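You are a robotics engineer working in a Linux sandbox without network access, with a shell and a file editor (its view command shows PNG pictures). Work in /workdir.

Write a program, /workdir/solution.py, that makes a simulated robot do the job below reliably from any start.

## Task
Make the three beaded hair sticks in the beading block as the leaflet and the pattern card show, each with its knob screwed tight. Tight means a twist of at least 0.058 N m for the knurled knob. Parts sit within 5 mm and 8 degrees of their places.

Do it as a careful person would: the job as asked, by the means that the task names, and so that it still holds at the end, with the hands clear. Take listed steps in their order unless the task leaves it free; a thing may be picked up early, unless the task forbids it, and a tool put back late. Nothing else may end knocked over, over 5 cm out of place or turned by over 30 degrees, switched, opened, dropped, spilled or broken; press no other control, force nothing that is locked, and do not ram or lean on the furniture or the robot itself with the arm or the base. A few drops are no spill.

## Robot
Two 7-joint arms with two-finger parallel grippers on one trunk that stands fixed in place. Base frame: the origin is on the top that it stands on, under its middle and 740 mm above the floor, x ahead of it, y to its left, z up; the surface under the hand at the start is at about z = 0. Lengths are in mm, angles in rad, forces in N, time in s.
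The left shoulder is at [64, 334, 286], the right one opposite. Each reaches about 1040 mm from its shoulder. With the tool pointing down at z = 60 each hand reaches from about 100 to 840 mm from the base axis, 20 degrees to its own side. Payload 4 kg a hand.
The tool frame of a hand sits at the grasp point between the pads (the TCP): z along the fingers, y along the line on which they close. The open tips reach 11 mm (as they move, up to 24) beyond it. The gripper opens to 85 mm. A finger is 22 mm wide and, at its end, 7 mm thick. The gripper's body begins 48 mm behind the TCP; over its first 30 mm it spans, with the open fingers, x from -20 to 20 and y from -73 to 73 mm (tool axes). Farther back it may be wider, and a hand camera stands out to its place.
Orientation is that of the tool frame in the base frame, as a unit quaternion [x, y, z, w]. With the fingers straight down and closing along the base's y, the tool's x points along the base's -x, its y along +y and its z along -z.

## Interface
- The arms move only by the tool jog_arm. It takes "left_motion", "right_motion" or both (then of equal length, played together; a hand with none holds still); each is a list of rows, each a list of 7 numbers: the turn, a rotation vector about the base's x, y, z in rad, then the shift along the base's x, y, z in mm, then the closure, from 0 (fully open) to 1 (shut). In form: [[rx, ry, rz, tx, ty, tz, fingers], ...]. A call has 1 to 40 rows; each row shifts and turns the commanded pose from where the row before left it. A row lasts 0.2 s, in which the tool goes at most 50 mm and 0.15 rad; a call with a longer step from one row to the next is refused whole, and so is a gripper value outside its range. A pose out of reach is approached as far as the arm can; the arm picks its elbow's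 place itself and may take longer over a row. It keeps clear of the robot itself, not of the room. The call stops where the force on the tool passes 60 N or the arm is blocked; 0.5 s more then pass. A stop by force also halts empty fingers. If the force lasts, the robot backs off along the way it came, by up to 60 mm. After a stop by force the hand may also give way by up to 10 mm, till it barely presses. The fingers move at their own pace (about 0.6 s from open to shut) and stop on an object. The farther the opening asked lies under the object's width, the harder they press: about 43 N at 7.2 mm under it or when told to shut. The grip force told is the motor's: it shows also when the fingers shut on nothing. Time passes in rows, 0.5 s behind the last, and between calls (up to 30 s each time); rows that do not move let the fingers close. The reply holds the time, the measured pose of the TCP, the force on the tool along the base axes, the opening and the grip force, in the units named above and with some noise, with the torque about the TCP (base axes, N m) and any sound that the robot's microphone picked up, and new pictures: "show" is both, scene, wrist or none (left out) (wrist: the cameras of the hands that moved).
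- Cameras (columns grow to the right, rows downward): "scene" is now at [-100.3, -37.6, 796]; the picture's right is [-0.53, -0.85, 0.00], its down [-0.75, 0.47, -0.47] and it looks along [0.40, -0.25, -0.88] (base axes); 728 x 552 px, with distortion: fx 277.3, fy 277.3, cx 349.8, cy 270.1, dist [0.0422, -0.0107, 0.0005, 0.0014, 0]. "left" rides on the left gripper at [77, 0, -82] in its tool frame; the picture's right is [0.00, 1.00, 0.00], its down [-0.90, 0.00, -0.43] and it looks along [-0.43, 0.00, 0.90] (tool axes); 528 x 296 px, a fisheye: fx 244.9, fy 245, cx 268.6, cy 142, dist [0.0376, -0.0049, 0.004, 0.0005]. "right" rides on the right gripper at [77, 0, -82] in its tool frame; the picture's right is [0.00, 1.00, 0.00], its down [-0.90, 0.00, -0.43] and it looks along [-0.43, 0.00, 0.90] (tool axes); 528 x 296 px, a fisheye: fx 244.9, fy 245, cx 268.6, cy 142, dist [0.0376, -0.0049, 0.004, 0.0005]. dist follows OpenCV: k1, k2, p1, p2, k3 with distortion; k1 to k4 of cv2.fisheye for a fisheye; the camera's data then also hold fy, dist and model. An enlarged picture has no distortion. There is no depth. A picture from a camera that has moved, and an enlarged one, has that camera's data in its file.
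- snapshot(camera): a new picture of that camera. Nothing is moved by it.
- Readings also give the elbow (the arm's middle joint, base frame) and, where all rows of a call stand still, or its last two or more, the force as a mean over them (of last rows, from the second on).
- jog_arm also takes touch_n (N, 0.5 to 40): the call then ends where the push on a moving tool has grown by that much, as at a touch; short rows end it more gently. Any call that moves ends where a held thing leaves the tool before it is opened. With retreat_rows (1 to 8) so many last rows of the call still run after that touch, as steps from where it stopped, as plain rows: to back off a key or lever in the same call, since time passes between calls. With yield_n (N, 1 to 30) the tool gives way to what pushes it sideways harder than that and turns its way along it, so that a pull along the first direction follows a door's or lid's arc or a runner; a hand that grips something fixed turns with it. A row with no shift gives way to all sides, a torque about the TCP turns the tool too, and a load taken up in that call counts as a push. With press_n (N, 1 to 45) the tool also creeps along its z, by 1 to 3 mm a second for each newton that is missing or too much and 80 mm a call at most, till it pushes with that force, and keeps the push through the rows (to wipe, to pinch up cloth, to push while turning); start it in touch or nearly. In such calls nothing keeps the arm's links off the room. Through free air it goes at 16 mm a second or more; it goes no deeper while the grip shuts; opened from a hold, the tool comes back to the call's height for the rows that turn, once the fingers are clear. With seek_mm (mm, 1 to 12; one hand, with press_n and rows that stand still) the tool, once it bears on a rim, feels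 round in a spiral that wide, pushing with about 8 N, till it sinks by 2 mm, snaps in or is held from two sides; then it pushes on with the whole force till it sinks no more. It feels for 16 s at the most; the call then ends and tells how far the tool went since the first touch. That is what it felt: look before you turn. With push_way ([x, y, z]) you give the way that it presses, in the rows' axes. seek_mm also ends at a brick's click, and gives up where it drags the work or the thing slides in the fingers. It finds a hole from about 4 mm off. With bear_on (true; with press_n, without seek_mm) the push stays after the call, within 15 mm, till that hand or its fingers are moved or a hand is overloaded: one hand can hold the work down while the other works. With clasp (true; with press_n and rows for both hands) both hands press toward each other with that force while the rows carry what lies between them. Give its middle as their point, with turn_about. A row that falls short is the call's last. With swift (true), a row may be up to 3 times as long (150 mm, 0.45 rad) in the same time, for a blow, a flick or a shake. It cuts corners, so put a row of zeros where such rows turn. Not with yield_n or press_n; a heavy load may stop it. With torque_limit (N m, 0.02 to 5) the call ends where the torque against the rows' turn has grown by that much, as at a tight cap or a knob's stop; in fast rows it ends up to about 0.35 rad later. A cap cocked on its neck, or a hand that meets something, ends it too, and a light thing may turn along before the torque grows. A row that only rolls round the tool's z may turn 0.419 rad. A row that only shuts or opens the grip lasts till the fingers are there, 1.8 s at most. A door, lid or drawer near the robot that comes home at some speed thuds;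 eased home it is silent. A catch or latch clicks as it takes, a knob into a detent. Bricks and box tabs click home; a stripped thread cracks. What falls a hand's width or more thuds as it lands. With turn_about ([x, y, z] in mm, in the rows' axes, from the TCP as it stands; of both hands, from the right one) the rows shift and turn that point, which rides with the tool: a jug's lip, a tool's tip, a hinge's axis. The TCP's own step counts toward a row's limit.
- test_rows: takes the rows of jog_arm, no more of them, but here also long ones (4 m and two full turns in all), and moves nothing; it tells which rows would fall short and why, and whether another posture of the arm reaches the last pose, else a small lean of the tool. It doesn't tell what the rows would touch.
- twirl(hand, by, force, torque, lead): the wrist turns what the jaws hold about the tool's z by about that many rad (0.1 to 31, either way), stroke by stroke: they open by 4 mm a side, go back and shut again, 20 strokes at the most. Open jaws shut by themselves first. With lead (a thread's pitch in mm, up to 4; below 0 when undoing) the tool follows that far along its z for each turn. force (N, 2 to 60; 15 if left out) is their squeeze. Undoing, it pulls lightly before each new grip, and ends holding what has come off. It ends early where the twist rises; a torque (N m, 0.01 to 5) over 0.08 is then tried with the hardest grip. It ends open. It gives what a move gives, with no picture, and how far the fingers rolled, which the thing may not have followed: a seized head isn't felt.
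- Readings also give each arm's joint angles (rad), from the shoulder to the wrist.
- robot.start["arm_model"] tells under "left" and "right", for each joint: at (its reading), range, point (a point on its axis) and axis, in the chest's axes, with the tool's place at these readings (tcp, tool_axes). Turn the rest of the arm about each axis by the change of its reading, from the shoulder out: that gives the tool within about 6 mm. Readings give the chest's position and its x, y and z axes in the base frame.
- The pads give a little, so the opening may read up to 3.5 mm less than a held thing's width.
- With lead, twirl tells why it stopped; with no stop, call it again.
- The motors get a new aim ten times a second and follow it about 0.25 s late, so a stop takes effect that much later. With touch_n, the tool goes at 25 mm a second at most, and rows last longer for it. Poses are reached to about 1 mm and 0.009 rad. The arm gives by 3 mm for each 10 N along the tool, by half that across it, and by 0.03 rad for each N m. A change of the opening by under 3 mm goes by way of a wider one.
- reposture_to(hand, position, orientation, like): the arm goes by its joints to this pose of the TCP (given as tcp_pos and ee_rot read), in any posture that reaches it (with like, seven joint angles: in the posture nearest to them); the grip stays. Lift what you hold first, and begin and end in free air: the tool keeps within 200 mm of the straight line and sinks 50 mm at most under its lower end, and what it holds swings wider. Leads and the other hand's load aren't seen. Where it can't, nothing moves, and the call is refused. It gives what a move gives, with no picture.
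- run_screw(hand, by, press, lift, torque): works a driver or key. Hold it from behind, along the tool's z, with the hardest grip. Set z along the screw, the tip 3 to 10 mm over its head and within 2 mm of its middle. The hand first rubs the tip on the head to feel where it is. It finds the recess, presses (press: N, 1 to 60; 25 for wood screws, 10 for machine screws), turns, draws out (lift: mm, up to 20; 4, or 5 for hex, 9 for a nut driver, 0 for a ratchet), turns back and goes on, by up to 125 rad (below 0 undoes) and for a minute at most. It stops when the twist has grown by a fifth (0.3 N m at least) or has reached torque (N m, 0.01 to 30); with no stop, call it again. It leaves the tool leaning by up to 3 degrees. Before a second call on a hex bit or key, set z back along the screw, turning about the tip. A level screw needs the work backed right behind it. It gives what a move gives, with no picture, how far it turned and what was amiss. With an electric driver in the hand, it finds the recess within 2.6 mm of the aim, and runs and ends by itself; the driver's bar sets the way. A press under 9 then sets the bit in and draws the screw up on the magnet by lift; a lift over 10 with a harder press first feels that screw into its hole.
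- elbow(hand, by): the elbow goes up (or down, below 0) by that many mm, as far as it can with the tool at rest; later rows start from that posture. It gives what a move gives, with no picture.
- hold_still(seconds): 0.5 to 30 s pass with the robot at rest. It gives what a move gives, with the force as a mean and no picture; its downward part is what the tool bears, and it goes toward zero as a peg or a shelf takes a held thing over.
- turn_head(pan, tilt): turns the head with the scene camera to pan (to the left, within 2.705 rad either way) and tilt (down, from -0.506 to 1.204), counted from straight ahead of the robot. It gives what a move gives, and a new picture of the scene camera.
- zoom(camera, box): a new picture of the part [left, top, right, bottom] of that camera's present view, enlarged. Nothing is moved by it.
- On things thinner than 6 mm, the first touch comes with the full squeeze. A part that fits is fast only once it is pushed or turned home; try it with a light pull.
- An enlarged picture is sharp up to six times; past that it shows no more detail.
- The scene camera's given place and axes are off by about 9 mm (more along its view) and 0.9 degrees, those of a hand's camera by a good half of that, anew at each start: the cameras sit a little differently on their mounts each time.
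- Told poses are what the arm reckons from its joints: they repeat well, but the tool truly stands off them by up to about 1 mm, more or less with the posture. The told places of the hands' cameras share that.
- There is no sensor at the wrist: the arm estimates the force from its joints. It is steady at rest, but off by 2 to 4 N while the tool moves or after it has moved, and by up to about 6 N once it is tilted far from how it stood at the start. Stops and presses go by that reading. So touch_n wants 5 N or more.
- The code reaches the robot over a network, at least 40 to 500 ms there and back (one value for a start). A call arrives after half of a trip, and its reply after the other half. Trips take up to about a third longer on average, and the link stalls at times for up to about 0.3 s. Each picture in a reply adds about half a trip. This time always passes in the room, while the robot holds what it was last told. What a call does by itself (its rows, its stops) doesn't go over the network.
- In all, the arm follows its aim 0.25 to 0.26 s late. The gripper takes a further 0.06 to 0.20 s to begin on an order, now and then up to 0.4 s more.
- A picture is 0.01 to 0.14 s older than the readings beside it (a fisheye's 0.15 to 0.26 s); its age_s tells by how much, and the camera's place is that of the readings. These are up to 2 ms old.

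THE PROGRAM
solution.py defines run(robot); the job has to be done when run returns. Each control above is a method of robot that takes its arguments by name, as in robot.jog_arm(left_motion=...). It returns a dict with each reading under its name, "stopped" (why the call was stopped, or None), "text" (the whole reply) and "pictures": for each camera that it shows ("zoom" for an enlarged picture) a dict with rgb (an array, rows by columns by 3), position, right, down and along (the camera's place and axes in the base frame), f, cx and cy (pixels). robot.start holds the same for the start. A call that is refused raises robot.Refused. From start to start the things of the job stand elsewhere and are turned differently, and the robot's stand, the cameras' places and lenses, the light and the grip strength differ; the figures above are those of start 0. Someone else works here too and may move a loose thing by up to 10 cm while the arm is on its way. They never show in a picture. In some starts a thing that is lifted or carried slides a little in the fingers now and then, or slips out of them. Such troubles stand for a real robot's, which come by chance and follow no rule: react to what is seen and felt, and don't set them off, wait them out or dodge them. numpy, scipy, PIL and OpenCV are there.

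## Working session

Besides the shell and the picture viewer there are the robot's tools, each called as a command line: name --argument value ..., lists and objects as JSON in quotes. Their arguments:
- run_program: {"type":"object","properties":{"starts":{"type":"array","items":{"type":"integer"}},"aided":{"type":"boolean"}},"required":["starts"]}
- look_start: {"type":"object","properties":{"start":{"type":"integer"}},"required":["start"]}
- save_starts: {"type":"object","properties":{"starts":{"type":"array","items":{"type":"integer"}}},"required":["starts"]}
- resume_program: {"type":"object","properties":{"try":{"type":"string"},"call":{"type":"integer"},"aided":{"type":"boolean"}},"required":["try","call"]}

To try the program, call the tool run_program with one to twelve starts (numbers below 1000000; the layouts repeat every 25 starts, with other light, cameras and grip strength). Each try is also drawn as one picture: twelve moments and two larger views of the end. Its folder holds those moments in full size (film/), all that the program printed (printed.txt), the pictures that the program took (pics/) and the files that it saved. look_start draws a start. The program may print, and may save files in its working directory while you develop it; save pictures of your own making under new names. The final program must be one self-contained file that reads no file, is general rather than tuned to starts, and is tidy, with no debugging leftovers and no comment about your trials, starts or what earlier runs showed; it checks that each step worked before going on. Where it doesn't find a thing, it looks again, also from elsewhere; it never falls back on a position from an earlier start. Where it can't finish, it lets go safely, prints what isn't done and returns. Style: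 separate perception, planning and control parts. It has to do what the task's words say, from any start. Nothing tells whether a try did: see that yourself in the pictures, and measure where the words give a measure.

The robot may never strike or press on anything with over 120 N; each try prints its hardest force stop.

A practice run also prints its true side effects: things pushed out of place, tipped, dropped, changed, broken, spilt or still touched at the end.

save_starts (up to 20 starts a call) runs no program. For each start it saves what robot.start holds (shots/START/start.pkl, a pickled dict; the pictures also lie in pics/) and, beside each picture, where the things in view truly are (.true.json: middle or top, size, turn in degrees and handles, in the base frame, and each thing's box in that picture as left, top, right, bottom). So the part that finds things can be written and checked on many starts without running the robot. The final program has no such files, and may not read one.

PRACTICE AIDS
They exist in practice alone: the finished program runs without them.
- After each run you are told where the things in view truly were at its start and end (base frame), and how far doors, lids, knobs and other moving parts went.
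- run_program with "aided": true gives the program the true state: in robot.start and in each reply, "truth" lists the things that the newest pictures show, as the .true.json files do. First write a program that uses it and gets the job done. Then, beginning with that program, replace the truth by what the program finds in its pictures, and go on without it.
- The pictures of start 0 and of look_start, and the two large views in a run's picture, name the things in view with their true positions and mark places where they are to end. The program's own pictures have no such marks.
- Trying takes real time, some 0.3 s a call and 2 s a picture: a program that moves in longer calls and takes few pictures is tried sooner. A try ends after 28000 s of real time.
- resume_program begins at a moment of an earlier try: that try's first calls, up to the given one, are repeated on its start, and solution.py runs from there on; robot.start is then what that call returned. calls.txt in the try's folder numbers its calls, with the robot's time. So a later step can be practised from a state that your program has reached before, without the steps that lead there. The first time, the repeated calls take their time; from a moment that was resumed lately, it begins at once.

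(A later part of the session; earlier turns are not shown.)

```bash
cd /workdir; cat dev/src/00_head.py dev/src/13_model.py
```

```text
"""Make three beaded hair sticks in the beading block.

The left hand stands the sticks in the block and holds each one while its knob is screwed
on; the right hand threads the beads and turns the knobs.  Lengths are in mm, angles in
rad and places in the robot's base frame.  A pose is a 4 x 4 matrix.
"""
import functools
import heapq
import itertools
import math
from dataclasses import dataclass, field

import cv2
import numpy as np
from scipy.optimize import least_squares, minimize
from scipy.spatial.transform import Rotation


class Trouble(Exception):
    """A step did not work."""


# ======================================================================================
# Geometry
# ======================================================================================

UP = np.array([0.0, 0.0, 1.0])
deg = math.radians
norm = np.linalg.norm
inverse = np.linalg.inv


def unit(vectors):
    return vectors / np.maximum(norm(vectors, axis=-1, keepdims=True), 1e-9)


def wrap(angle, period=2 * math.pi):
    return (angle + period / 2) % period - period / 2


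def heading(angle):
    return np.array([math.cos(angle), math.sin(angle), 0.0])


def azimuth(vector):
    return math.atan2(vector[1], vector[0])


def at_height(point, z):
    return np.array([point[0], point[1], z])


def apart(a, b):
    """Distance of two points as seen from above."""
    return math.hypot(a[0] - b[0], a[1] - b[1])


def frame(place, x=(1.0, 0.0, 0.0), z=UP):
    """The pose at `place` with the given z axis, and its x axis nearest to `x`."""
    z = unit(np.asarray(z, float))
    y = unit(np.cross(z, x))
    result = np.eye(4)
    result[:3] = np.column_stack([np.cross(y, z), y, z, place])
    return result


def moved(pose, shift=(0.0, 0.0, 0.0), turn=(0.0, 0.0, 0.0)):
    """`pose`, shifted and turned about its own origin; both are given in the outer axes."""
    result = pose.copy()
    result[:3, :3] = Rotation.from_rotvec(turn).as_matrix() @ pose[:3, :3]
    result[:3, 3] += shift
    return result


def step_between(start, end):
    """The shift and the turn that take one pose to another."""
    turn = Rotation.from_matrix(end[:3, :3] @ start[:3, :3].T).as_rotvec()
    return end[:3, 3] - start[:3, 3], turn


def carry(pose, points):
    """Points of a pose's own frame in the outer frame."""
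    return np.asarray(points, float) @ pose[:3, :3].T + pose[:3, 3]


def tool_pose(place, facing, lean=0.0):
    """Fingers down, camera towards the azimuth `facing`; `lean` swings the fingers that way."""
    side = heading(facing)
    return frame(place, side * math.cos(lean) + UP * math.sin(lean),
                 side * math.sin(lean) - UP * math.cos(lean))


def between(start, end, shift_step, turn_step):
    """Even steps on the straight way from one pose to another, without the first."""
    shift, turn = step_between(start, end)
    count = max(1, math.ceil(norm(shift) / shift_step), math.ceil(norm(turn) / turn_step))
    return [moved(start, shift * k / count, turn * k / count) for k in range(1, count + 1)]


def backed(pose, distance):
    """A tool pose drawn back along its fingers."""
    return moved(pose, -distance * pose[:3, 2])


def tilt_of(pose):
    return math.acos(min(1.0, max(-1.0, pose[2, 2])))


class Box:
    """A box about a pose, grown all round by `pad`.  With thin sides it is a rod."""

    def __init__(self, pose, half, pad=0.0):
        self.pose, self.half, self.pad = pose, np.asarray(half, float), pad
        extent = np.abs(pose[:3, :3]) @ self.half + pad
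        self.low, self.high = pose[:3, 3] - extent, pose[:3, 3] + extent

    @classmethod
    def spanning(cls, pose, low, high, pad=0.0):
        low, high = np.asarray(low, float), np.asarray(high, float)
        return cls(pose @ frame((low + high) / 2), np.abs(high - low) / 2, pad)

    @classmethod
    def rod(cls, start, end, radius):
        axis = np.subtract(end, start)
        across = np.eye(3)[np.argmin(np.abs(axis))]
        return cls(frame(np.add(start, end) / 2, across, axis), (0, 0, norm(axis) / 2), radius)

    def distance(self, points):
        out = np.abs((points - self.pose[:3, 3]) @ self.pose[:3, :3]) - self.half
        return norm(np.maximum(out, 0), axis=-1) + np.minimum(out.max(axis=-1), 0) - self.pad

    def balls(self, spacing):
        """Rows of x, y, z and radius that fill the box."""
        ticks = [np.linspace(-h, h, math.ceil(2 * h / spacing) + 1) for h in self.half]
        centres = carry(self.pose, list(itertools.product(*ticks)))
        return np.column_stack([centres, np.full(len(centres), self.pad)])


# ======================================================================================
# The kit
# ======================================================================================

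class Shape:
    """A turned or faceted body about its z axis, kept as short pieces of its edges.

    `profile` lists (radius, height) from the bottom up.  Each piece has a middle, a span
    and the normals of the two faces that meet in it; a smooth piece shows only where it
    is on the outline.
    """
    ROUND = 24

    def __init__(self, profile, sides=ROUND, bore=0.0):
        self.sides, self.height = sides, profile[-1][1] - profile[0][1]
        self.radius = max(radius for radius, _ in profile)
        self.is_round = sides == self.ROUND
        self.width = 2 * self.radius * (1 if self.is_round else math.cos(math.pi / sides))
        self.pitch = 2 * math.pi / sides
        self.has_top = not bore
        rings = [self._ring(radius, z, sides) for radius, z in profile]
        bands = [unit(np.cross(np.roll(low, -1, 0) - low, high - low))
                 for low, high in zip(rings, rings[1:])]
        faces = [np.tile(-UP, (sides, 1)), *bands, np.tile(UP, (sides, 1))]
        edges = [(ring, np.roll(ring, -1, 0), below, above, False)
                 for ring, below, above in zip(rings, faces, faces[1:])]
        edges += [(low, high, np.roll(band, 1, 0), band, self.is_round)
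                  for low, high, band in zip(rings, rings[1:], bands)]
        for way in (-1, 1) if bore else ():
            rim = self._ring(bore / 2, way * self.height / 2, self.ROUND)
            face = np.tile(way * UP, (self.ROUND, 1))
            edges.append((rim, np.roll(rim, -1, 0), face, face, False))
        pieces = []
        for start, end, one, other, smooth in edges:
            count = math.ceil(norm(end[0] - start[0]) / 2)
            span = (end - start) / count
            smooth = smooth | (np.sum(one * other, axis=1) > 0.9) & (one is not other)
            pieces += [(start + (k + 0.5) * span, span, one, other, smooth) for k in range(count)]
        self.middles, self.spans, self.one, self.other, self.smooth = (
            np.concatenate(column) for column in zip(*pieces))

    @staticmethod
    def _ring(radius, z, sides):
        angles = (np.arange(sides) + 0.5) * 2 * math.pi / sides
        return np.column_stack([radius * np.cos(angles), radius * np.sin(angles), np.full(sides, z)])

    def edges(self, pose, eye):
        """Middles, spans and weights of the pieces that show from `eye`.

        The inner edges of a face that is seen edge-on fall on the outline, and so count for little.
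        """
        sight = unit((eye - pose[:3, 3]) @ pose[:3, :3] - self.middles)
        one, other = (np.einsum("ij,ij->i", sight, normals) for normals in (self.one, self.other))
        outline = (one > 0) != (other > 0)
        shown = outline | ((one > 0) & ~self.smooth)
        weights = np.where(outline, 1.0, 0.8 * np.minimum(np.minimum(one, other) / 0.15, 1))
        return carry(pose, self.middles[shown]), self.spans[shown] @ pose[:3, :3].T, weights[shown]


def chamfered(radius, height, chamfer):
    half = height / 2
    return [(radius - chamfer, -half), (radius, chamfer - half),
            (radius, half - chamfer), (radius - chamfer, half)]


CUBE = Shape([(9.9, -7), (9.9, 7)], sides=4, bore=5.4)
HEXAGON = Shape([(9, -6), (9, 6)], sides=6, bore=5.4)
BARREL = Shape(chamfered(7.5, 14, 2), bore=5.4)
DISC = Shape(chamfered(9.55, 9, 1.2), bore=5.0)
KNOB = Shape([(7, -7.5), (7, -1.5), (6.7, 2), (6, 4.2), (4.8, 6), (3.1, 7.5)])
KIT = {"red": DISC, "white": DISC, "pink": BARREL, "purple": BARREL, "blue": CUBE,
       "teal": CUBE, "green": HEXAGON, "yellow": HEXAGON, "brass": KNOB}
BEADS_PER_STICK = 4

# A stick, measured along its axis from the middle of its collar.
POINT, COLLAR, TIP = -106.0, 6.0, 62.0
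SHAFT_WIDTH = 7.4
PIN_END = [(1.95, TIP - 1), (1.05, TIP)]
STICK = Shape([(1.2, POINT - 0.5), (SHAFT_WIDTH / 2, POINT + 15.5), (SHAFT_WIDTH / 2, -4.5), (5.9, -4.5),
               (5.9, COLLAR), (1.95, COLLAR), *PIN_END])
THREAD_PITCH, THREAD_RUN = 0.7, 4.2
TIGHT = 0.058

BLOCK_SIZE = np.array([220.0, 44.0, 50.0])
HOLE_SPACING, HOLE_WIDTH, HOLE_DEPTH = 75.0, 8.0, 45.0
HOLES = np.array([(k * HOLE_SPACING, 0, BLOCK_SIZE[2]) for k in (-1, 0, 1)])
CRADLE_HEIGHT = 20.0
MAT_SIZE, MAT_HEIGHT, PEG_SPACING = np.array([250.0, 150.0]), 8.0, 50.0
BOARD_WIDTHS, BOARD_LENGTH = (420, 260), 312


# ---- What is known of the bench ------------------------------------------------------

@dataclass(eq=False)
class Stack:
    """A hole of the block, and what has been built in it."""
    hole: np.ndarray
    wanted: tuple = ()
    standing: bool = False
    beads: int = 0
    capped: bool = False
    tight: bool = False

    @property
    def tip(self):
        return at_height(self.hole, tip_height(self.hole))

    @property
    def bare(self):
        """The length of pin above the beads."""
        return TIP - COLLAR - sum(KIT[colour].height for colour in self.wanted[:self.beads])

    @property
    def seat(self):
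        """The height at which the next part comes to rest."""
        return self.tip[2] - self.bare

    def solids(self):
        """The stick is loose in its hole, so these leave room for its lean."""
        collar = self.tip - (TIP - COLLAR) * UP
        top = self.tip + (6 if self.capped else -6) * UP
        return [Box.rod(self.hole, collar, 8), Box.rod(collar, top, 15)] if self.standing else []

    def undone(self):
        """What is still to do here, in words."""
        beads = [f"the {colour} bead is not on" for colour in self.wanted[self.beads:]]
        return ["it is not in the block"] * (not self.standing) + beads + ["its knob is not tight"] * (not self.tight)


@dataclass
class Bench:
    block: np.ndarray
    stacks: list = field(default_factory=list)
    boards: list = field(default_factory=list)
    mat: Mat = None
    parts: list = field(default_factory=list)
    sticks: list = field(default_factory=list)
    cradle: list = field(default_factory=list)

    SPAN = (-450, 680), (-320, 300)

    @property
    def empty_holes(self):
        return sum(not stack.standing for stack in self.stacks)

    def area(self, step):
        return grid(self.block, *self.SPAN, step)

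    def pose(self, x, y, z, facing, lean=0):
        """A tool pose in the block's frame, with its angles in degrees."""
        return self.block @ tool_pose((x, y, z), deg(facing), deg(lean))

    def table(self):
        return Box.spanning(self.block, (-1500, -1500, -100), (1500, 1500, 0))

    def block_top(self, step):
        return grid(moved(self.block, BLOCK_SIZE[2] * UP), *np.outer(BLOCK_SIZE[:2] / 2 + 10, (-1, 1)), step)

    def block_box(self):
        return Box(moved(self.block, BLOCK_SIZE[2] / 2 * UP), BLOCK_SIZE / 2, pad=0.5)

    def tall_things(self, but=None):
        """What can hide a part, other than the block.  Until both boards are found, all behind it may be one."""
        feet = Box(moved(self.block, 2.5 * UP), (BLOCK_SIZE[0] / 2 + 22, 11, 2.5), pad=2)
        solids = [feet, *(board.box() for board in self.boards)]
        if len(self.boards) < 2:
            solids.append(Box.spanning(self.block, (-450, 130, 0), (700, 450, 280)))
        solids += [solid for stack in self.stacks if stack is not but for solid in stack.solids()]
        solids += [stick.box() for stick in self.sticks if stick is not but]
        return solids + ([] if but in self.sticks and self.in_cradle(but) else self.cradle)

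    def in_cradle(self, stick):
        middle = at_height(carry(stick.pose, (0, 0, POINT / 2)), CRADLE_HEIGHT)
        return any(box.distance(middle) < 0 for box in self.cradle)

    def obstacles(self, but=None):
        """All that a hand keeps clear of, other than the table, the mat and the block."""
        pegs = [Box.rod(peg - 2 * UP, peg + 2 * UP, 2.5) for peg in (self.mat.pegs if self.mat else ())]
        parts = [part.box() for part in self.parts if part is not but and part.is_sure]
        return self.tall_things(but) + pegs + parts

    def note(self, parts):
        """Add the parts that are not known yet."""
        self.parts += [part for part in parts if all(apart(part.place, known.place) > 14 for known in self.parts)]

    def forget(self, part):
        self.parts = [known for known in self.parts if known is not part]
```

```bash
cd /workdir; cat dev/src/20_planning.py
```

```text
# ======================================================================================
# Planning
# ======================================================================================

class Arm:
    """The kinematics of an arm whose joints roll and bend in turn."""
    SWIVELS = np.arange(-1.2, 1.21, 0.2)[:, None]

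    def __init__(self, start, side):
        model = start["arm_model"][side]
        points = start["chest position"] + np.array([*model["point"], model["tcp"]]) @ start["chest axes"]
        self.shoulder = at_height(points[0], points[1, 2])
        self.lengths = norm(np.diff(points[1::2], axis=0), axis=1)
        roll = np.sign(model["axis"][0][2])
        self.signs = np.array([roll, 1, -roll, 1, -roll, 1, -roll])
        self.range = np.array(model["range"])

    def place(self, joints):
        """The elbows, wrists and tool poses for rows of joint angles."""
        angles = np.atleast_2d(joints) * self.signs
        upper = Rotation.from_euler("ZY", angles[:, :2])
        fore = upper * Rotation.from_euler("ZY", angles[:, 2:4])
        tool = fore * Rotation.from_euler("ZYZ", angles[:, 4:] + (0, 0, math.pi))
        elbows = self.shoulder + upper.apply(self.lengths[0] * UP)
        wrists = elbows + fore.apply(self.lengths[1] * UP)
        poses = np.tile(np.eye(4), (len(angles), 1, 1))
        poses[:, :3, :3], poses[:, :3, 3] = tool.as_matrix(), wrists + tool.apply(self.lengths[2] * UP)
        return elbows, wrists, poses

    def postures(self, poses):
        """Joint angles along a row of poses, for each swivel of the elbow and both ways of the wrist."""
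        upper, fore, hand = self.lengths
        poses = np.repeat(poses, len(self.SWIVELS), axis=0)
        swivels = np.resize(self.SWIVELS, (len(poses), 1))
        reach = poses[:, :3, 3] - hand * poses[:, :3, 2] - self.shoulder
        span, ahead = norm(reach, axis=1, keepdims=True), unit(reach)
        side = unit(np.cross(UP, ahead))
        along = np.minimum((upper ** 2 + span ** 2 - fore ** 2) / (2 * span), upper)
        out = np.cos(swivels) * np.cross(ahead, side) + np.sin(swivels) * side
        elbows = along * ahead + np.sqrt(upper ** 2 - along ** 2) * out
        way = np.where(np.sum(elbows[:, :2] * ahead[:, :2], axis=1) < 0, -1, 1)
        first = np.column_stack([np.arctan2(way * elbows[:, 1], way * elbows[:, 0]),
                                 way * np.arccos(unit(elbows)[:, 2])])
        turned = Rotation.from_euler("ZY", first)
        x, y, z = turned.inv().apply(reach - elbows).T
        second = np.column_stack([np.arctan2(y, x), np.arctan2(np.hypot(x, y), z)])
        rest = (turned * Rotation.from_euler("ZY", second)).inv().as_matrix() @ poses[:, :3, :3]
        third = np.column_stack([np.arctan2(rest[:, 1, 2], rest[:, 0, 2]), np.arccos(np.clip(rest[:, 2, 2], -1, 1)),
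                                 np.arctan2(-rest[:, 2, 1], rest[:, 2, 0])])
        both = [np.hstack([first, second, wrist]) for wrist in (third, third * (1, -1, 1) + (math.pi, 0, math.pi))]
        rows = wrap(np.stack(both, 1) * self.signs).reshape(-1, len(self.SWIVELS), 2, 7)
        for before, row in zip(rows, rows[1:]):
            swapped = np.abs(wrap(row[:, 0, 4] - before[:, 0, 4])) > math.pi / 2
            row[swapped] = row[swapped, ::-1]
        return rows.reshape(len(rows), -1, 7).swapaxes(0, 1)

    def slack(self, joints):
        """How far each joint is from the nearer end of its range."""
        return np.minimum(joints - self.range[:, 0], self.range[:, 1] - joints)

    def column(self):
        """The arm's fixed foot, and the link that turns on top of it."""
        return [Box.rod(at_height(self.shoulder, low), self.shoulder, radius) for low, radius in ((0, 46.5), (200, 52))]

    def links(self, joints):
        elbows, wrists, _ = self.place(joints)
        return [Box.rod(self.shoulder, elbows[0], 58), Box.rod(elbows[0], wrists[0], 50)]


HEAD_STAND = [Box.rod((0, 0, 0), (0, 0, 30), 52), Box.rod((0, 0, 0), (0, 0, 800), 28),
              Box.spanning(np.eye(4), (-110, -35, 55), (85, 35, 135), pad=6),
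              Box.rod((-90, -35, 800), (20, 0, 800), 85)]
CAMERA_MOUNT = frame((77, 0, -82), (0, 1, 0), (-0.43, 0, 0.90))


def finger_reach(opening):
    """How far the fingertips stand beyond the TCP."""
    link = 57.15
    return 24.3 - link + math.sqrt(link ** 2 - (opening / 2 - 5.5) ** 2)


def hand_boxes(tool, opening):
    """The pads, then the fingers' links, the cameras and the body up to the wrist."""
    inner, tip = opening / 2, finger_reach(opening)
    pads = [Box.spanning(tool, (-11, side * inner, low), (11, side * (inner + thick), high))
            for side in (-1, 1) for thick, low, high in ((8, tip - 14, tip), (14, tip - 38, tip - 14))]
    knuckle, joint = np.array([0, 56 + opening / 12, -63 - 0.28 * opening]), np.array([0, inner + 26, tip - 51])
    links = [Box(tool @ frame(side * (knuckle + joint) / 2, z=side * (joint - knuckle)),
                 (12, 4, norm(joint - knuckle) / 2), pad=3) for side in np.array([(1, -1, 1), (1, 1, 1)])]
    spans = [((-12, -inner - 31, tip - 60), (12, inner + 31, tip - 40)), ((-18, -42, -93), (18, 42, -40)),
             ((-12, -knuckle[1] - 4, -93), (12, knuckle[1] + 4, knuckle[2])),
             ((40, -18, -103), (95, 18, -64)), ((30, -44, -168), (76, 44, -122))]
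    return (pads + links + [Box.spanning(tool, low, high, pad=3) for low, high in spans]
            + [Box.rod(*carry(tool, [(0, 0, -112), (0, 0, -310)]), 44)])


@functools.lru_cache(maxsize=None)
def hand_balls(opening):
    return np.vstack([box.balls(15 if box.pad else 7) for box in hand_boxes(np.eye(4), opening)])


AMPLE = 40.0


def least_gap(centres, radii, solids):
    """The least gap between balls and solids, counted up to AMPLE."""
    centres, radii = centres.reshape(-1, 3), np.broadcast_to(radii, centres.shape[:-1]).ravel()
    reach = radii[:, None] + AMPLE
    low, high = (centres - reach).min(0), (centres + reach).max(0)
    return min([AMPLE] + [np.min(solid.distance(centres) - radii) for solid in solids
                          if (solid.high > low).all() and (solid.low < high).all()])


def cheapest_first(options, work_out):
    """The plans for the options, by their whole cost.  Each option comes with a cost of its own."""
    queue = [(cost, k, option, None) for k, (cost, option) in enumerate(options)]
    heapq.heapify(queue)
    while queue:
        cost, k, option, plan = heapq.heappop(queue)
        if plan is not None:
            yield plan
        elif (plan := work_out(*option)) is not None:
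            plan.cost += cost
            heapq.heappush(queue, (plan.cost, k, option, plan))


def seconds(start, end):
    """About how long the joints take from one posture to another."""
    change = np.abs(end - start)
    return 3 * change.max(-1) + 0.3 * change.sum(-1)


@dataclass
class Plan:
    """Tool poses to pass on straight lines, and the arm's posture at each of them."""
    way: list
    joints: np.ndarray
    opening: float
    cost: float
    held: np.ndarray = None


class Planner:
    """Finds postures and routes for one arm.  The fingers may come nearer to `floors` than to `solids`."""
    LEAST_GAP, FAIR_GAP, TRAVEL_GAP = 1.5, 8.0, 15.0
    CHANCE = np.random.default_rng(0)

    def __init__(self, arm, joints, solids, floors):
        self.arm, self.joints, self.solids, self.floors = arm, joints, solids, floors

    def hand_gap(self, poses, opening, load=None, floors_only=False):
        poses, balls = np.reshape(poses, (-1, 4, 4)), hand_balls(round(opening))
        if load is not None:
            balls = np.vstack([balls, load.balls(10)])
        centres = balls[:, :3] @ poses[:, :3, :3].swapaxes(1, 2) + poses[:, None, :3, 3]
        gap = least_gap(centres, balls[:, 3], self.floors) + self.FAIR_GAP - self.LEAST_GAP
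        return gap if floors_only else min(gap, least_gap(centres, balls[:, 3], self.solids))

    def arm_gap(self, joints):
        """The gap of the links to the solids, and of the hand to its own upper arm."""
        elbows, wrists, poses = self.arm.place(joints)
        shoulder, parts = self.arm.shoulder, np.linspace(0, 1, 9)[:, None, None]
        links = np.concatenate([shoulder + (0.4 + 0.6 * parts) * (elbows - shoulder),
                                elbows + parts * (wrists - elbows)])
        radii = np.repeat([52, 44], 9)[:, None]
        balls = hand_balls(40)[::5]
        hand = balls[:, :3] @ poses[:, :3, :3].swapaxes(1, 2) + poses[:, None, :3, 3] - shoulder
        upper = unit(elbows - shoulder)[:, None]
        nearest = np.clip(np.sum(hand * upper, axis=2, keepdims=True), 0, self.arm.lengths[0]) * upper
        folded = np.min(norm(hand - nearest, axis=2) - balls[:, 3]) - 56
        return min(folded, least_gap(links, radii, self.solids + self.floors))

    def tightness(self, gap):
        return 0.15 * max(self.FAIR_GAP - gap, 0) ** 2 + 0.01 * (AMPLE - gap)

    def plan(self, way, opening, held=None):
        """The best postures for a way, or None if the hand or the arm cannot go it."""
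        poses, marks = [way[0]], [0]
        for start, end in zip(way, way[1:]):
            poses += between(start, end, 25, 0.2)
            marks.append(len(poses) - 1)
        rows = self.arm.postures(np.array(poses))
        slack = self.arm.slack(rows).min(1)
        jumps = np.abs(np.diff(rows[:, :, 4:], axis=1)).max((1, 2), initial=0)
        usable = np.nonzero((slack.min(1) > 0.025) & (slack[:, 3] > 0.2 * (rows[:, :, 3].min(1) < 1))
                            & (jumps < 0.6))[0]
        if not len(usable) or (gap := self.hand_gap(poses, opening)) < self.LEAST_GAP:
            return None
        costs = (0.25 * seconds(self.joints, rows[:, 0]) + 2.5 * np.repeat(self.arm.SWIVELS ** 2, 2)
                 + 10 * np.maximum(0.15 - slack, 0).sum(1) + 3 * jumps
                 + 5 * np.maximum(0.3 - np.abs(rows[:, :, 5]).min(1), 0)
                 + np.maximum(np.abs(rows[:, :, [4, 6]]).max(1) - (1.5, 2), 0) @ (4, 2))

        def with_arm(joints):
            arm_gap = self.arm_gap(joints)
            cost = self.tightness(gap) + self.tightness(arm_gap / 3)
            return Plan(way, joints[marks], opening, cost, held) if arm_gap > 6 else None

        return next(cheapest_first([(costs[k], (rows[k],)) for k in usable], with_arm), None)

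    def is_straight_on(self, start, end, joints, opening, load):
        """Whether a pose with these joint angles is near enough to go there on a straight line."""
        change = np.abs(joints - self.joints)
        if change[:6].max() > 0.5 or change[6] > 1.1:
            return False
        needed = min(self.FAIR_GAP, self.hand_gap([start, end], opening, load) - 1)
        return self.hand_gap(between(start, end, 15, 0.12), opening, load) >= needed

    def route(self, goal, opening, load):
        """Postures to pass, each reached from the last by turning all joints evenly."""
        def gap_at(joints):
            return min(self.hand_gap(self.arm.place(joints)[2], opening, load), self.arm_gap(joints))

        def is_clear(start, end):
            joints = np.linspace(start, end, math.ceil(np.abs(end - start).max() / 0.04) + 2)
            places = self.arm.place(joints)[2][:, :3, 3]
            if (Box.rod(places[0], places[-1] + 1e-6, 160).distance(places).max() > 0
                    or places[:, 2].min() < places[[0, -1], 2].min() - 35):
                return False
            ends = [gap_at(joints[k]) - 3 for k in (0, -1)]
            if min(ends) >= self.TRAVEL_GAP:
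                return gap_at(joints) >= self.TRAVEL_GAP
            first, middle, last = np.array_split(joints, 3)
            return all(gap_at(part) >= min(self.TRAVEL_GAP, needed)
                       for part, needed in ((first, ends[0]), (middle, np.mean(ends) + 3), (last, ends[1]))
                       if len(part))

        if is_clear(self.joints, goal):
            return [goal]
        nodes = [self.joints, goal, *(joints for joints in self.waypoints(goal) if gap_at(joints) > 25)]
        queue, done = [(0.0, 0.0, [0])], set()
        while queue:
            _, spent, path = heapq.heappop(queue)
            if path[-1] in done or (len(path) > 1 and not is_clear(nodes[path[-2]], nodes[path[-1]])):
                continue
            if path[-1] == 1:
                return [nodes[k] for k in path[1:]]
            done.add(path[-1])
            for k in set(range(len(nodes))) - done if len(path) < 5 else {1}:
                total = spent + 2 + seconds(nodes[path[-1]], nodes[k])
                heapq.heappush(queue, (total + (k != 1) * (2 + seconds(nodes[k], goal)), total, path + [k]))
        return None

    def waypoints(self, goal):
        """Postures above both ends of a route, and raised ones along it."""
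        found = []
        for joints in (self.joints, goal):
            pose = self.arm.place(joints)[2][0]
            for higher in (*(moved(pose, rise * UP) for rise in (70, 150, 260)), backed(pose, 100)):
                postures = self.arm.postures(higher[None])[:, 0]
                found.append(postures[np.argmin(seconds(joints, postures))])
        for part in np.linspace(0, 1, 28):
            raised = self.CHANCE.normal((0, -0.3, 0, -0.15, 0, 0, 0), (0.25, 0.2, 0.1, 0.25, 0.3, 0.3, 0.3))
            found.append(self.joints + part * (goal - self.joints) + raised)
        return [joints for joints in found if self.arm.slack(joints).min() > 0.1]
```

```bash
cd /workdir; cat dev/src/21_moves.py
```

```text
# ---- The ways of the hands -----------------------------------------------------------

HOVER, NEAR, PUSH = 170.0, 55.0, 45.0
STICK_OPENING = 28.0
ALL_ROUND = np.radians(np.arange(0, 360, 15))


def approach(pose):
    return [backed(pose, HOVER), backed(pose, NEAR), pose]


def plans_to(planner, poses, opening):
    """Plans for any one of the poses."""
    return cheapest_first([(0.0, ([pose], opening)) for pose in poses], planner.plan)


def lean_cost(lean):
    return 0.0 if lean == 0 else 6 + 4 * abs(lean)


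def look_plans(planner, place, opening):
    """Plans for a look down at a place, by choice from where the hand can go on to it."""
    def work_out(facing, lean):
        pose = tool_pose(place + 30 * UP, facing, lean)
        way = approach(pose)
        eye = (way[0] @ CAMERA_MOUNT)[:3, 3]
        if not in_plain_sight(eye, place, planner.solids):
            return None
        plan = planner.plan(way, opening)
        if plan is None and (plan := planner.plan(way[:1], opening)):
            plan.cost += 12
        return plan

    return cheapest_first([(lean_cost(lean), (facing, lean)) for facing in ALL_ROUND[::2]
                           for lean in np.radians([0, 20, -20, 40, -35])], work_out)


def is_upright(pose):
    return tilt_of(pose) < 0.12


def standing_lean(shape, held):
    """The tool's lean at which a held part stands upright, or None if none near a fit lean does that."""
    for x, y, z in [held[:3, 2]] + [-held[:3, 2]] * (not shape.has_top):
        lean = math.atan2(x, -z)
        if abs(y) < 0.2 and deg(-65) < lean < deg(91):
            return lean
    return None


def settling_leans(shape, held):
    """The leans at which a held part settles upright when it is let go.

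    Each has a cost, for the part's tilt and for its fall if the fingertips reach the table before it.
    """
    exact, found = standing_lean(shape, held), []
    for short in () if exact is None else np.radians([0, 10, 21]):
        lean = exact - np.sign(exact) * short
        if deg(-50) < lean < deg(61) and (short == 0 or short < abs(exact) - deg(20)):
            x, _, z = held[:3, 3]
            tips = (finger_reach(shape.width) - z) * math.cos(lean) + x * math.sin(lean) + 11 * abs(math.sin(lean))
            rim = shape.height / 2 * math.cos(short) + shape.width / 2 * math.sin(short)
            found.append((10 * short + max(tips + 0.5 - rim, 0), lean))
    return found


def is_square(shape, held):
    """Whether a held part stands straight in the fingers, with the pads flat on its sides."""
    spin = wrap(azimuth(held[:3, 0]) - math.pi / 2, shape.pitch)
    return abs(held[2, 2]) > 0.995 and (shape.is_round or abs(spin) < 0.05)


def sides_of(shape, pose):
    """From where a part can be taken: a cost, the tool's facing and the width between the pads."""
    if not is_upright(pose):
        across = shape.width if shape is CUBE else 2 * shape.radius
        return [(0, azimuth(pose[:3, 2]) + k * math.pi / 2, width)
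                for k, width in enumerate([across, shape.height] * 2) if k % 2 == 0 or tilt_of(pose) > 1.4]
    if shape.is_round:
        return [(0, facing, shape.width) for facing in ALL_ROUND]
    offs = wrap(ALL_ROUND, shape.pitch)
    return [(0 if abs(off) < 0.05 else 12, azimuth(pose[:3, 0]) + math.pi / 2 + facing,
             2 * shape.radius * math.cos(shape.pitch / 2 - abs(off))) for facing, off in zip(ALL_ROUND, offs)]


def grasp_plans(planner, fit):
    """Plans to take a part.  The best hold it square; the next best let it be stood up."""
    shape, pose = fit.shape, fit.pose
    low = 3.0 * (shape.has_top and is_upright(pose))
    grip_point = carry(pose, (0, 0, -low))

    def purpose_cost(facing, lean):
        if not settling_leans(shape, inverse(tool_pose(grip_point, facing, lean)) @ pose):
            return 40 + lean_cost(lean)
        return lean_cost(lean) if is_upright(pose) else 2 * abs(lean)

    def work_out(facing, lean, roll, width):
        level = tool_pose(grip_point, facing, lean)
        tool = moved(level, turn=roll * level[:3, 0])
        span = width + shape.height * abs(math.sin(roll))

        def gripping(offset, depth):
            return tool @ frame((-offset, 0, depth - finger_reach(width)))

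        def held_by(grip):
            return inverse(grip) @ tool @ inverse(level) @ pose

        def is_off_the_floor(grip):
            return planner.hand_gap(grip, span, floors_only=True) >= planner.FAIR_GAP

        grips = []
        for offset in (0, 3.5, -3.5, 7, -7) if lean == 0 else -np.sign(lean) * np.array([3.5, 6, 8]):
            depths = [depth for depth in np.arange(5, -low - 0.1, -0.5) if is_off_the_floor(gripping(offset, depth))]
            grips += [(0.25 * abs(offset) + 0.4 * (5 - depth) - 3 * min(depth, 0) + 0.25 * (12 - play),
                       gripping(offset, depth), span + play)
                      for depth in depths[:5:4] for play in (12, 7)]
        if not is_upright(pose):
            grips = [(cost + min(settling_leans(shape, held_by(grip)), default=[0])[0], grip, opening)
                     for cost, grip, opening in grips]
        grips = [(cost + planner.tightness(gap), cost, grip, opening) for cost, grip, opening in grips
                 if (gap := planner.hand_gap(grip, opening)) >= planner.LEAST_GAP]
        for _, cost, grip, opening in sorted(grips, key=lambda entry: entry[0])[:2]:
            if plan := planner.plan(approach(grip), opening, held_by(grip)):
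                plan.cost += cost
                return plan
        return None

    def is_roomy(facing, lean, roll, width):
        """A quick look at the hand's bulk, before its fingers are placed."""
        level = tool_pose(grip_point, facing, lean)
        return planner.hand_gap(backed(moved(level, turn=roll * level[:3, 0]), 40), width) > -12

    options = [(cost + purpose_cost(facing, lean) + 14 * (roll != 0), (facing, lean, roll, width))
               for cost, facing, width in sides_of(shape, pose) for roll in np.radians([0, 12, -12])
               for lean in np.radians([0, 12, -12, 25, -25, 36, -35, 48, 58])]
    return cheapest_first(options, lambda *option: work_out(*option) if is_roomy(*option) else None)


def pushing_plans(planner, part):
    """Plans to push a part with the shut fingers, out of a corner or along a side towards open ground."""
    things, radius = planner.solids + planner.floors[1:], part.shape.radius

    def room(way, distance):
        point = part.place + distance * heading(way)
        return min(60, *(solid.distance(point) for solid in things))

    def work_out(way, aside, facing, lean, roll):
        level = tool_pose(part.place + carry(frame((0, 0, 0), heading(way)), (-radius - 16, aside, 0)), facing, lean)
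        start = backed(moved(level, turn=roll * level[:3, 0]), finger_reach(0))
        stroke = [moved(start, distance * heading(way)) for distance in np.linspace(0, PUSH + 6, 4)]
        rise = (planner.FAIR_GAP + 1 - planner.hand_gap(stroke, 0, floors_only=True)) * UP
        start, end = moved(stroke[0], rise), moved(stroke[-1], rise)
        if planner.hand_gap([start, end], 0) < planner.LEAST_GAP:
            return None
        return planner.plan([*approach(start), end], 0)

    ways = [(-0.5 * room(way, PUSH) - 0.2 * room(way, 3 * PUSH), way) for way in ALL_ROUND
            if min(room(way, distance) for distance in np.linspace(5, PUSH, 8)) > min(radius, room(way, 0) - 1)]
    return cheapest_first([(cost + abs(aside) + 6 * abs(lean) + 8 * abs(roll), (way, aside, facing, lean, roll))
                           for cost, way in ways for aside in (0, 6, -6) for facing in ALL_ROUND[::2]
                           for lean in np.radians([0, 25, -25, 50]) for roll in np.radians([0, 30, -30])], work_out)


def free_spots(bench, planner, taker, near):
    """Bare places on the table, each with a cost, that one arm reaches and from which `taker` lifts straight up."""
    spots = grid(bench.block, (-60, 420), (-190, 130), 10).reshape(-1, 3)
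    gaps = np.min([solid.distance(spots + height * UP) - room for solid in planner.solids + planner.floors[1:]
                   for height, room in ((10, 0), (150, 30))], axis=0)
    own, other = (norm((spots - arm.shoulder)[:, :2], axis=1) for arm in (planner.arm, taker))
    costs = (0.3 * np.maximum(70 - gaps, 0) + 0.1 * np.abs(np.clip(other, 320, 580) - other)
             + 0.2 * np.maximum(own - 760, 0) + 0.005 * norm(spots - near, axis=1))
    chosen = []
    for k in np.argsort(costs):
        if len(chosen) < 6 and gaps[k] > 22 and all(apart(spots[k], spot) > 40 for _, spot in chosen):
            chosen.append((costs[k], spots[k]))
    return chosen


def laying_plans(planner, spots, shape, held, present, opening):
    """Plans to put a held part down at one of the spots: upright, or else with the tool's `present` lean."""
    def work_out(spot, facing, lean):
        tool = tool_pose(spot, facing, lean)
        axis = abs((tool @ held)[2, 2])
        height = shape.height / 2 * axis + shape.width / 2 * math.sqrt(max(1 - axis ** 2, 0))
        tool = moved(tool, spot + (height + 0.5) * UP - carry(tool, held[:3, 3]))
        fall = max(planner.FAIR_GAP - 0.5 - planner.hand_gap(tool, shape.width, floors_only=True), 0)
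        if fall > 14:
            return None
        return planner.plan([moved(tool, (fall + rise) * UP) for rise in (110, 15, 0)], opening, held)

    leans = [(60.0, present), *settling_leans(shape, held)]
    return cheapest_first([(cost + lean_price, (spot, facing, lean)) for cost, spot in spots
                           for facing in ALL_ROUND[::2] for lean_price, lean in leans], work_out)


CLEARANCE = 27.0


def over_pin(shape, held, facing, tip, rise):
    """The tool pose that has a held part upright, with its underside `rise` above a pin's tip."""
    tool = tool_pose(tip, facing, standing_lean(shape, held))
    return moved(tool, tip + (rise + shape.height / 2) * UP - carry(tool, held[:3, 3]))


def threading_plans(planner, bench, stack, shape, held, opening):
    """Plans to bring a held part down a pin.  Faceted beads are turned as the leaflet shows them."""
    row = azimuth(bench.block[:3, 0])
    facings = ALL_ROUND if shape.is_round else row + (shape is CUBE) * math.pi / 4 + shape.pitch * np.arange(shape.sides)

    def work_out(facing, depth):
        plan = planner.plan([over_pin(shape, held, facing, stack.tip, rise)
                             for rise in (CLEARANCE + 35, CLEARANCE, -depth)], opening, held)
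        if plan and shape is KNOB:
            plan.cost += 2 * abs(plan.joints[-1, 6] - 1.0)
        return plan

    depths = [THREAD_RUN + 3] if shape is KNOB else np.arange(stack.bare + 4, 12, -8)
    return cheapest_first([(3.0 * k, (facing, depth)) for facing in facings for k, depth in enumerate(depths)], work_out)


def stick_grasp_plans(planner, stick, sequel_cost):
    """Plans to take a lying stick, by choice by its collar and with the camera towards its pin.

    The fingers keep beside the cradle; on the table they take it with their lower corner.
    `sequel_cost` tells how a pose in the fingers suits what follows; it is None for one that does not.
    """
    is_raised, sequels = stick[2, 3] > 2 * COLLAR, {}

    def work_out(along, way, lean, roll):
        level = tool_pose(carry(stick, (0, 0, along)), azimuth(way * stick[:3, 2]), way * lean)
        tool, offset = moved(level, turn=roll * stick[:3, 2]), 5 if is_raised else 6 * np.sign(lean)
        for depth in np.arange(8, 1.4, -0.5):
            grip = tool @ frame((way * offset, 0, depth - finger_reach(2 * COLLAR)))
            if planner.hand_gap(grip, STICK_OPENING, floors_only=True) >= planner.FAIR_GAP + 0.5:
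                plan = planner.plan(approach(grip), STICK_OPENING, inverse(grip) @ stick)
                if plan and (along, way, lean) not in sequels:
                    sequels[along, way, lean] = sequel_cost(plan.held)
                if plan is None or sequels[along, way, lean] is None:
                    return None
                plan.cost += sequels[along, way, lean] + 2 * max(4 - depth, 0)
                return plan
        return None

    return cheapest_first([(40 * (way < 0) - 2 * along + 3 * abs(roll) + 6 * abs(lean + deg(20)), (along, way, lean, roll))
                           for along in ((0,) if is_raised else (0, -24, -70)) for way in (1, -1)
                           for lean in np.radians([0, -10, -20, -30, 12, 25])
                           for roll in np.radians([0, 12, -12, 22, -22, 32, -32])], work_out)


def stick_laying_plans(planner, bench, held, suits):
    """Plans to lay a held stick on the bare table, at a pose that `suits`; the most open places come first."""
    def room(stick):
        return least_gap(stick_box(stick).balls(10)[:, :3], COLLAR, planner.solids + planner.floors[1:])

    sticks = [frame(spot + COLLAR * UP, UP, heading(way)) for way in ALL_ROUND[::3]
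              for spot in grid(bench.block, (-180, 100), (-160, 130), 35).reshape(-1, 3)]
    for stick in sorted((stick for stick in sticks if room(stick) > 15), key=room, reverse=True):
        tool = stick @ inverse(held)
        fall = max(planner.FAIR_GAP - planner.hand_gap(tool, 2 * COLLAR, floors_only=True), 0)
        plan = planner.plan([moved(tool, (fall + rise) * UP) for rise in (130, 20, 0)], STICK_OPENING, held)
        if plan and suits(stick):
            yield plan


def over_hole(held, facing, hole, rise):
    """The tool pose that has a held stick upright, with its point `rise` above a hole."""
    fingers = np.cross(held[:3, 2], np.cross(UP, held[:3, 2]))
    return frame(hole + (rise - POINT) * UP, heading(facing)) @ inverse(frame(held[:3, 3], fingers, held[:3, 2]))


def standing_plans(planner, hole, held):
    """Plans to put a held stick into a hole, to draw the open hand away and to raise it."""
    def work_out(facing):
        way = [over_hole(held, facing, hole, rise) for rise in (75, 18, -HOLE_DEPTH - 2)]
        return planner.plan(way + [moved(way[-1], rise * UP - 30 * heading(facing)) for rise in (10, 125)],
                            STICK_OPENING, held)

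    return cheapest_first([(0.0, (facing,)) for facing in np.radians(np.arange(0, 360, 7.5))], work_out)


def standing_cost(planner, hole, held):
    """The cost of taking a held stick to a hole and standing it there, or None if that cannot be done."""
    return next((plan.cost for plan in itertools.islice(standing_plans(planner, hole, held), 4)
                 if planner.route(plan.joints[0], 2 * COLLAR, stick_box(held))), None)


def holding_plans(planner, stack, behind):
    """Plans to hold a standing stick by its shaft, from about the azimuth `behind`.

    The hand lies so flat, with its camera below, that the other one can turn above it.
    """
    def work_out(facing, lean):
        grip = backed(tool_pose(stack.hole + 30 * UP, facing, lean), 8)
        near = backed(grip, 32)
        return planner.plan([moved(near, 45 * heading(facing) + 150 * UP), near, grip], STICK_OPENING)

    return cheapest_first([(abs(turn) + 4 * abs(lean + deg(48)), (behind + turn, lean))
                           for turn in np.radians(np.arange(-75, 76, 7.5)) for lean in np.radians([-45, -48, -52])], work_out)
```

```bash
cd /workdir; cat dev/src/30_control.py
```

```text
# ======================================================================================
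# Control
# ======================================================================================

class Blocked(Trouble):
    """The robot will not go a planned way."""


class Hand:
    """One arm with its gripper and its camera."""
    WIDEST, EMPTY = 85.0, 5.0

    def __init__(self, robot, side):
        self.robot, self.side = robot, side
        self.arm = Arm(robot.start, side)
        self.closure = 0.0
        self.load = None
        self.strain = np.zeros(3)
        self._read(robot.start)
        self.aim = self.pose
        self.seat = np.eye(4)
        self.lens = robot.start["pictures"][side]
        self.mounts = [inverse(self.pose) @ Camera(self.lens, self.seat).told]

    def _read(self, reply):
        self.pose = np.eye(4)
        self.pose[:3, :3] = Rotation.from_quat(reply[f"{self.side}_ee_rot"]).as_matrix()
        self.pose[:3, 3] = reply[f"{self.side}_tcp_pos"]
        self.joints = np.array(reply[f"{self.side}_joint angles"])
        self.opening = reply[f"{self.side}_opening"]
        self.force, self.squeeze = np.array(reply[f"{self.side}_ft_force"]), reply[f"{self.side}_grasp_force"]
        self.settled = False
        return reply["stopped"]

    def solids(self):
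        """The arm as it stands, for the other one to keep clear of."""
        solids = [*self.arm.column(), *self.arm.links(self.joints), *hand_boxes(self.pose, self.opening)]
        if self.load is not None:
            solids.append(Box(self.pose @ self.load.pose, self.load.half, self.load.pad))
        return solids

    # ---- Moving ----

    def rows_to(self, goals, step, turn=0.14):
        poses = [self.aim]
        for goal in goals:
            poses += between(poses[-1], goal, step, turn)
        return [[*turn, *shift, self.closure] for shift, turn in map(step_between, poses, poses[1:])]

    def jog(self, rows, **options):
        """Play rows, and give the reason if they were stopped."""
        rows = np.array(rows, float)
        stopped = self._read(self.robot.jog_arm(**{f"{self.side}_motion": rows.tolist()}, **options))
        self.closure, passed = rows[-1, 6], [self.aim]
        for row in rows:
            passed.append(moved(passed[-1], row[3:6], row[:3]))
        self.aim = passed[-1]
        shift, turn = step_between(self.aim, self.pose)
        if stopped or norm(shift) > 2.5 or norm(turn) > 0.03:
            self.aim = self.pose
        return stopped

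    def glide(self, *goals, step=45.0):
        """Straight through free air."""
        rows = self.rows_to(goals, step)
        for first in range(0, len(rows), 40):
            if stopped := self.jog(rows[first:first + 40]):
                raise Trouble(f"the {self.side} hand was stopped: {stopped}")
        if norm(self.pose[:3, 3] - goals[-1][:3, 3]) > 5:
            raise Blocked(f"the {self.side} hand fell short")

    def line_up(self, goal):
        """Straight to a pose, and once more by what is still missing."""
        self.glide(goal, goal, goal, step=12)
        missing = goal[:3, 3] - self.pose[:3, 3]
        if norm(missing[:2]) > 0.45:
            self.glide(moved(self.aim, 0.7 * at_height(missing, 0)))

    def feel_to(self, goal, step, force):
        """Straight on until the tool touches something; give how much of the way is left."""
        start = self.aim
        way = goal[:3, 3] - start[:3, 3]
        stopped = self.jog(self.rows_to([goal], max(step, norm(way) / 39)), touch_n=force)
        left = (goal[:3, 3] - self.pose[:3, 3]) @ unit(way)
        if stopped and "row's line" in stopped:
            self.aim = moved(goal, -left * unit(way))
        self.check_load()
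        return left

    def bear(self, force):
        """Press what is held to the side, in small steps, until it resists with that much more force."""
        aim, way, still = self.aim, self.aim[:3, 1], [0, 0, 0, 0, 0, 0, self.closure]
        self.wait()
        before = self.force
        while (before - self.force) @ way < force and norm(self.strain) < 20:
            self.strain = self.strain + 1.5 * way
            if self.jog([[0, 0, 0, *(1.5 * way), self.closure], still, still]):
                self.strain = np.zeros(3)
                raise Trouble(f"the {self.side} hand was stopped")
        self.aim = aim

    def ease(self):
        """Take back all that `bear` has pressed."""
        aim, back, self.strain = self.aim, -self.strain, np.zeros(3)
        if back.any() and not self.jog([[0, 0, 0, *(back / 6), self.closure]] * 6):
            self.aim = aim

    def can_go(self, way):
        rows = np.array(self.rows_to(way, 1000, 3)).tolist()
        return "short" not in self.robot.test_rows(**{f"{self.side}_motion": rows})["text"]

    def swing(self, joints, goal=None, splits=3):
        """By the joints to a posture.  With a load the robot may refuse a long swing, and take it in halves."""
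        goal = self.arm.place(joints)[2][0] if goal is None else goal
        try:
            stopped = self._read(self.robot.reposture_to(
                hand=self.side, position=goal[:3, 3].tolist(), like=joints.tolist(),
                orientation=Rotation.from_matrix(goal[:3, :3]).as_quat().tolist()))
        except self.robot.Refused as refusal:
            if self.load is None or not splits:
                raise Blocked(f"the {self.side} arm finds no way: {refusal}") from refusal
            self.swing((self.joints + joints) / 2, splits=splits - 1)
            self.swing(joints, goal, splits - 1)
            return
        self.aim = self.pose if stopped else goal
        if stopped:
            raise Trouble(f"the {self.side} hand was stopped: {stopped}")

    # ---- Gripping ----

    def closure_for(self, opening):
        return 1 - min(opening, self.WIDEST) / self.WIDEST

    def open_to(self, opening):
        if abs(self.closure_for(opening) - self.closure) * self.WIDEST > 0.5:
            self.jog([[0, 0, 0, 0, 0, 0, self.closure_for(opening)]])
        self.load = None

    def grip(self, least, most):
        """Shut the fingers, and tell whether they stopped on something of that width."""
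        self.jog([[0, 0, 0, 0, 0, 0, 1]])
        return least - 3.5 < self.opening < most + 1.5

    def check_load(self):
        if self.load is not None and self.opening < self.EMPTY:
            self.load = None
            raise Trouble(f"something slipped out of the {self.side} hand")

    def has_lost_load(self):
        """After a step has gone wrong: give the fingers time to close, and tell whether they are empty."""
        if self.load is not None:
            self.wait()
            self.load = self.load if self.opening > self.EMPTY else None
        return self.load is None

    def twirl(self, **arguments):
        """Turn what is between the fingers stroke by stroke, and give the reason if that ended early."""
        stopped = self._read(self.robot.twirl(hand=self.side, **arguments))
        self.aim, self.closure = self.pose, self.closure_for(self.opening)
        return stopped

    def wait(self):
        self._read(self.robot.hold_still(seconds=0.5))
        self.settled = True

    # ---- Looking ----

    def _picture(self, control, name, **arguments):
        if not self.settled:
            self.wait()
        return View(control(camera=self.side, **arguments)["pictures"][name], self.seat)

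    def look(self):
        view = self._picture(self.robot.snapshot, self.side)
        self.mounts.append(inverse(self.pose) @ view.told)
        return view

    def enlarge(self, centre, side):
        size = np.array(self.lens["rgb"].shape[1::-1])
        side = int(np.clip(side, size[0] / 6, size[1]))
        corner = np.clip(np.subtract(centre, side / 2), 0, size - side).astype(int)
        return self._picture(self.robot.zoom, "zoom", box=[*corner.tolist(), *(corner + side).tolist()])

    def close_up(self, points, margin):
        """An enlarged view of the points, with a margin in mm around them.

        Its place is reckoned from the tool's, so that what it shows is true relative to the fingers.
        """
        points, mount = np.atleast_2d(points), np.mean(self.mounts, axis=0)
        camera = Camera(self.lens, self.seat, self.pose @ mount)
        pixels, spare = camera.project(points), margin * np.array([[camera.scale(point)] for point in points])
        low, high = (pixels - spare).min(0), (pixels + spare).max(0)
        view = self.enlarge((low + high) / 2, max(high - low))
        view.told = moved(view.told, (self.pose - view.told @ inverse(mount))[:3, 3])
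        return view

    def scan(self):
        """The wide view, and its upper middle enlarged in two halves."""
        height, width = self.lens["rgb"].shape[:2]
        return [self.look(), *(self.enlarge((width * part, 0), 0.64 * height) for part in (0.34, 0.66))]


class Station:
    """The robot at its bench: it takes either hand along planned ways, clear of all that is known."""

    def __init__(self, robot):
        self.robot = robot
        self.left, self.right = Hand(robot, "left"), Hand(robot, "right")
        self.bench = None
        self.shunned = []
        # What can end a step early; the last two come of pictures that make no sense.
        self.faults = (Trouble, robot.Refused, ValueError, cv2.error)

    def planner(self, hand, but=None):
        """A planner for which all is in the way but one thing."""
        bench, other = self.bench, self.left if hand is self.right else self.right
        behind = carry(inverse(bench.block), self.left.arm.shoulder)[1] + 120
        walls = [Box.spanning(bench.block, (-1500, behind, 0), (1500, 1500, 2000)),
                 Box.spanning(bench.block, (bench.SPAN[0][1] + 10, -1500, 0), (1500, 1500, 2000))]
        solids = [*bench.obstacles(but), *HEAD_STAND, *walls, *hand.arm.column(), *other.solids()]
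        floors, is_part = [bench.table()], isinstance(but, Part)
        (floors if is_part and but.is_on_block else solids).append(bench.block_box())
        if bench.mat:
            is_beside = is_part and bench.mat.inside(but.place) < -but.shape.radius - 1
            (solids if is_beside else floors).append(bench.mat.box)
        return Planner(hand.arm, hand.joints, solids, floors)

    def shun(self, plan):
        """Keep from trying the like of a plan that has just failed."""
        self.shunned.append(plan.way[-1])

    def is_shunned(self, plan):
        steps = (step_between(pose, plan.way[-1]) for pose in self.shunned)
        return any(norm(shift) < 25 and norm(turn) < 0.3 for shift, turn in steps)

    def reach(self, hand, plans, stage=0, but=None):
        """Take a hand to that stage of the first plan which the robot accepts, and give the plan."""
        for plan in itertools.islice(itertools.filterfalse(self.is_shunned, plans), 8):
            try:
                self._enter(hand, plan, stage, but)
                return plan
            except Blocked:
                hand.check_load()
        raise Blocked(f"the {hand.side} hand has no way to where it is needed")

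    def _enter(self, hand, plan, stage, but):
        opening = hand.opening if hand.load else max(hand.opening, plan.opening)
        first = stage
        if not self.planner(hand, but).is_straight_on(hand.aim, plan.way[stage], plan.joints[stage], opening, hand.load):
            route = self.planner(hand).route(plan.joints[0], hand.opening, hand.load)
            if route is None:
                raise Blocked("no route")
            for joints in route[:-1]:
                hand.swing(joints)
            hand.swing(route[-1], plan.way[0])
            first = 1
        if plan.way[first:] and not hand.can_go(plan.way[first:]):
            raise Blocked("out of reach")
        if hand.load is None:
            hand.open_to(plan.opening)
        if first <= stage:
            hand.glide(*plan.way[first:stage + 1])
        hand.check_load()

    def go_to(self, hand, *stations, opening=Hand.WIDEST):
        """Take a hand to one of some stations, each given as for Bench.pose; tell whether it got there."""
        poses = [self.bench.pose(*station) for station in stations]
        if any(np.allclose(pose, hand.aim, atol=0.01) for pose in poses):
            return True
        try:
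            self.reach(hand, plans_to(self.planner(hand), poses, opening))
        except Blocked:
            return False
        return True

    def back_out(self, hand):
        """Draw a hand from a tight place, back along its fingers and upwards; tell whether that gave it more room."""
        gap = functools.partial(self.planner(hand).hand_gap, opening=hand.opening, load=hand.load)
        present, ways = gap(hand.aim), []
        for back, rise in itertools.product((35, 70), (0, 60, 130)):
            clear = backed(hand.aim, back)
            way = between(hand.aim, clear, 12, 1) + between(clear, moved(clear, rise * UP), 20, 1)
            if gap(way) > present - 3 and gap(way[-1]) > present + 5:
                ways.append(way)
        if ways:
            hand.glide(*max(ways, key=lambda way: gap(way[-1])))
        return bool(ways)
```

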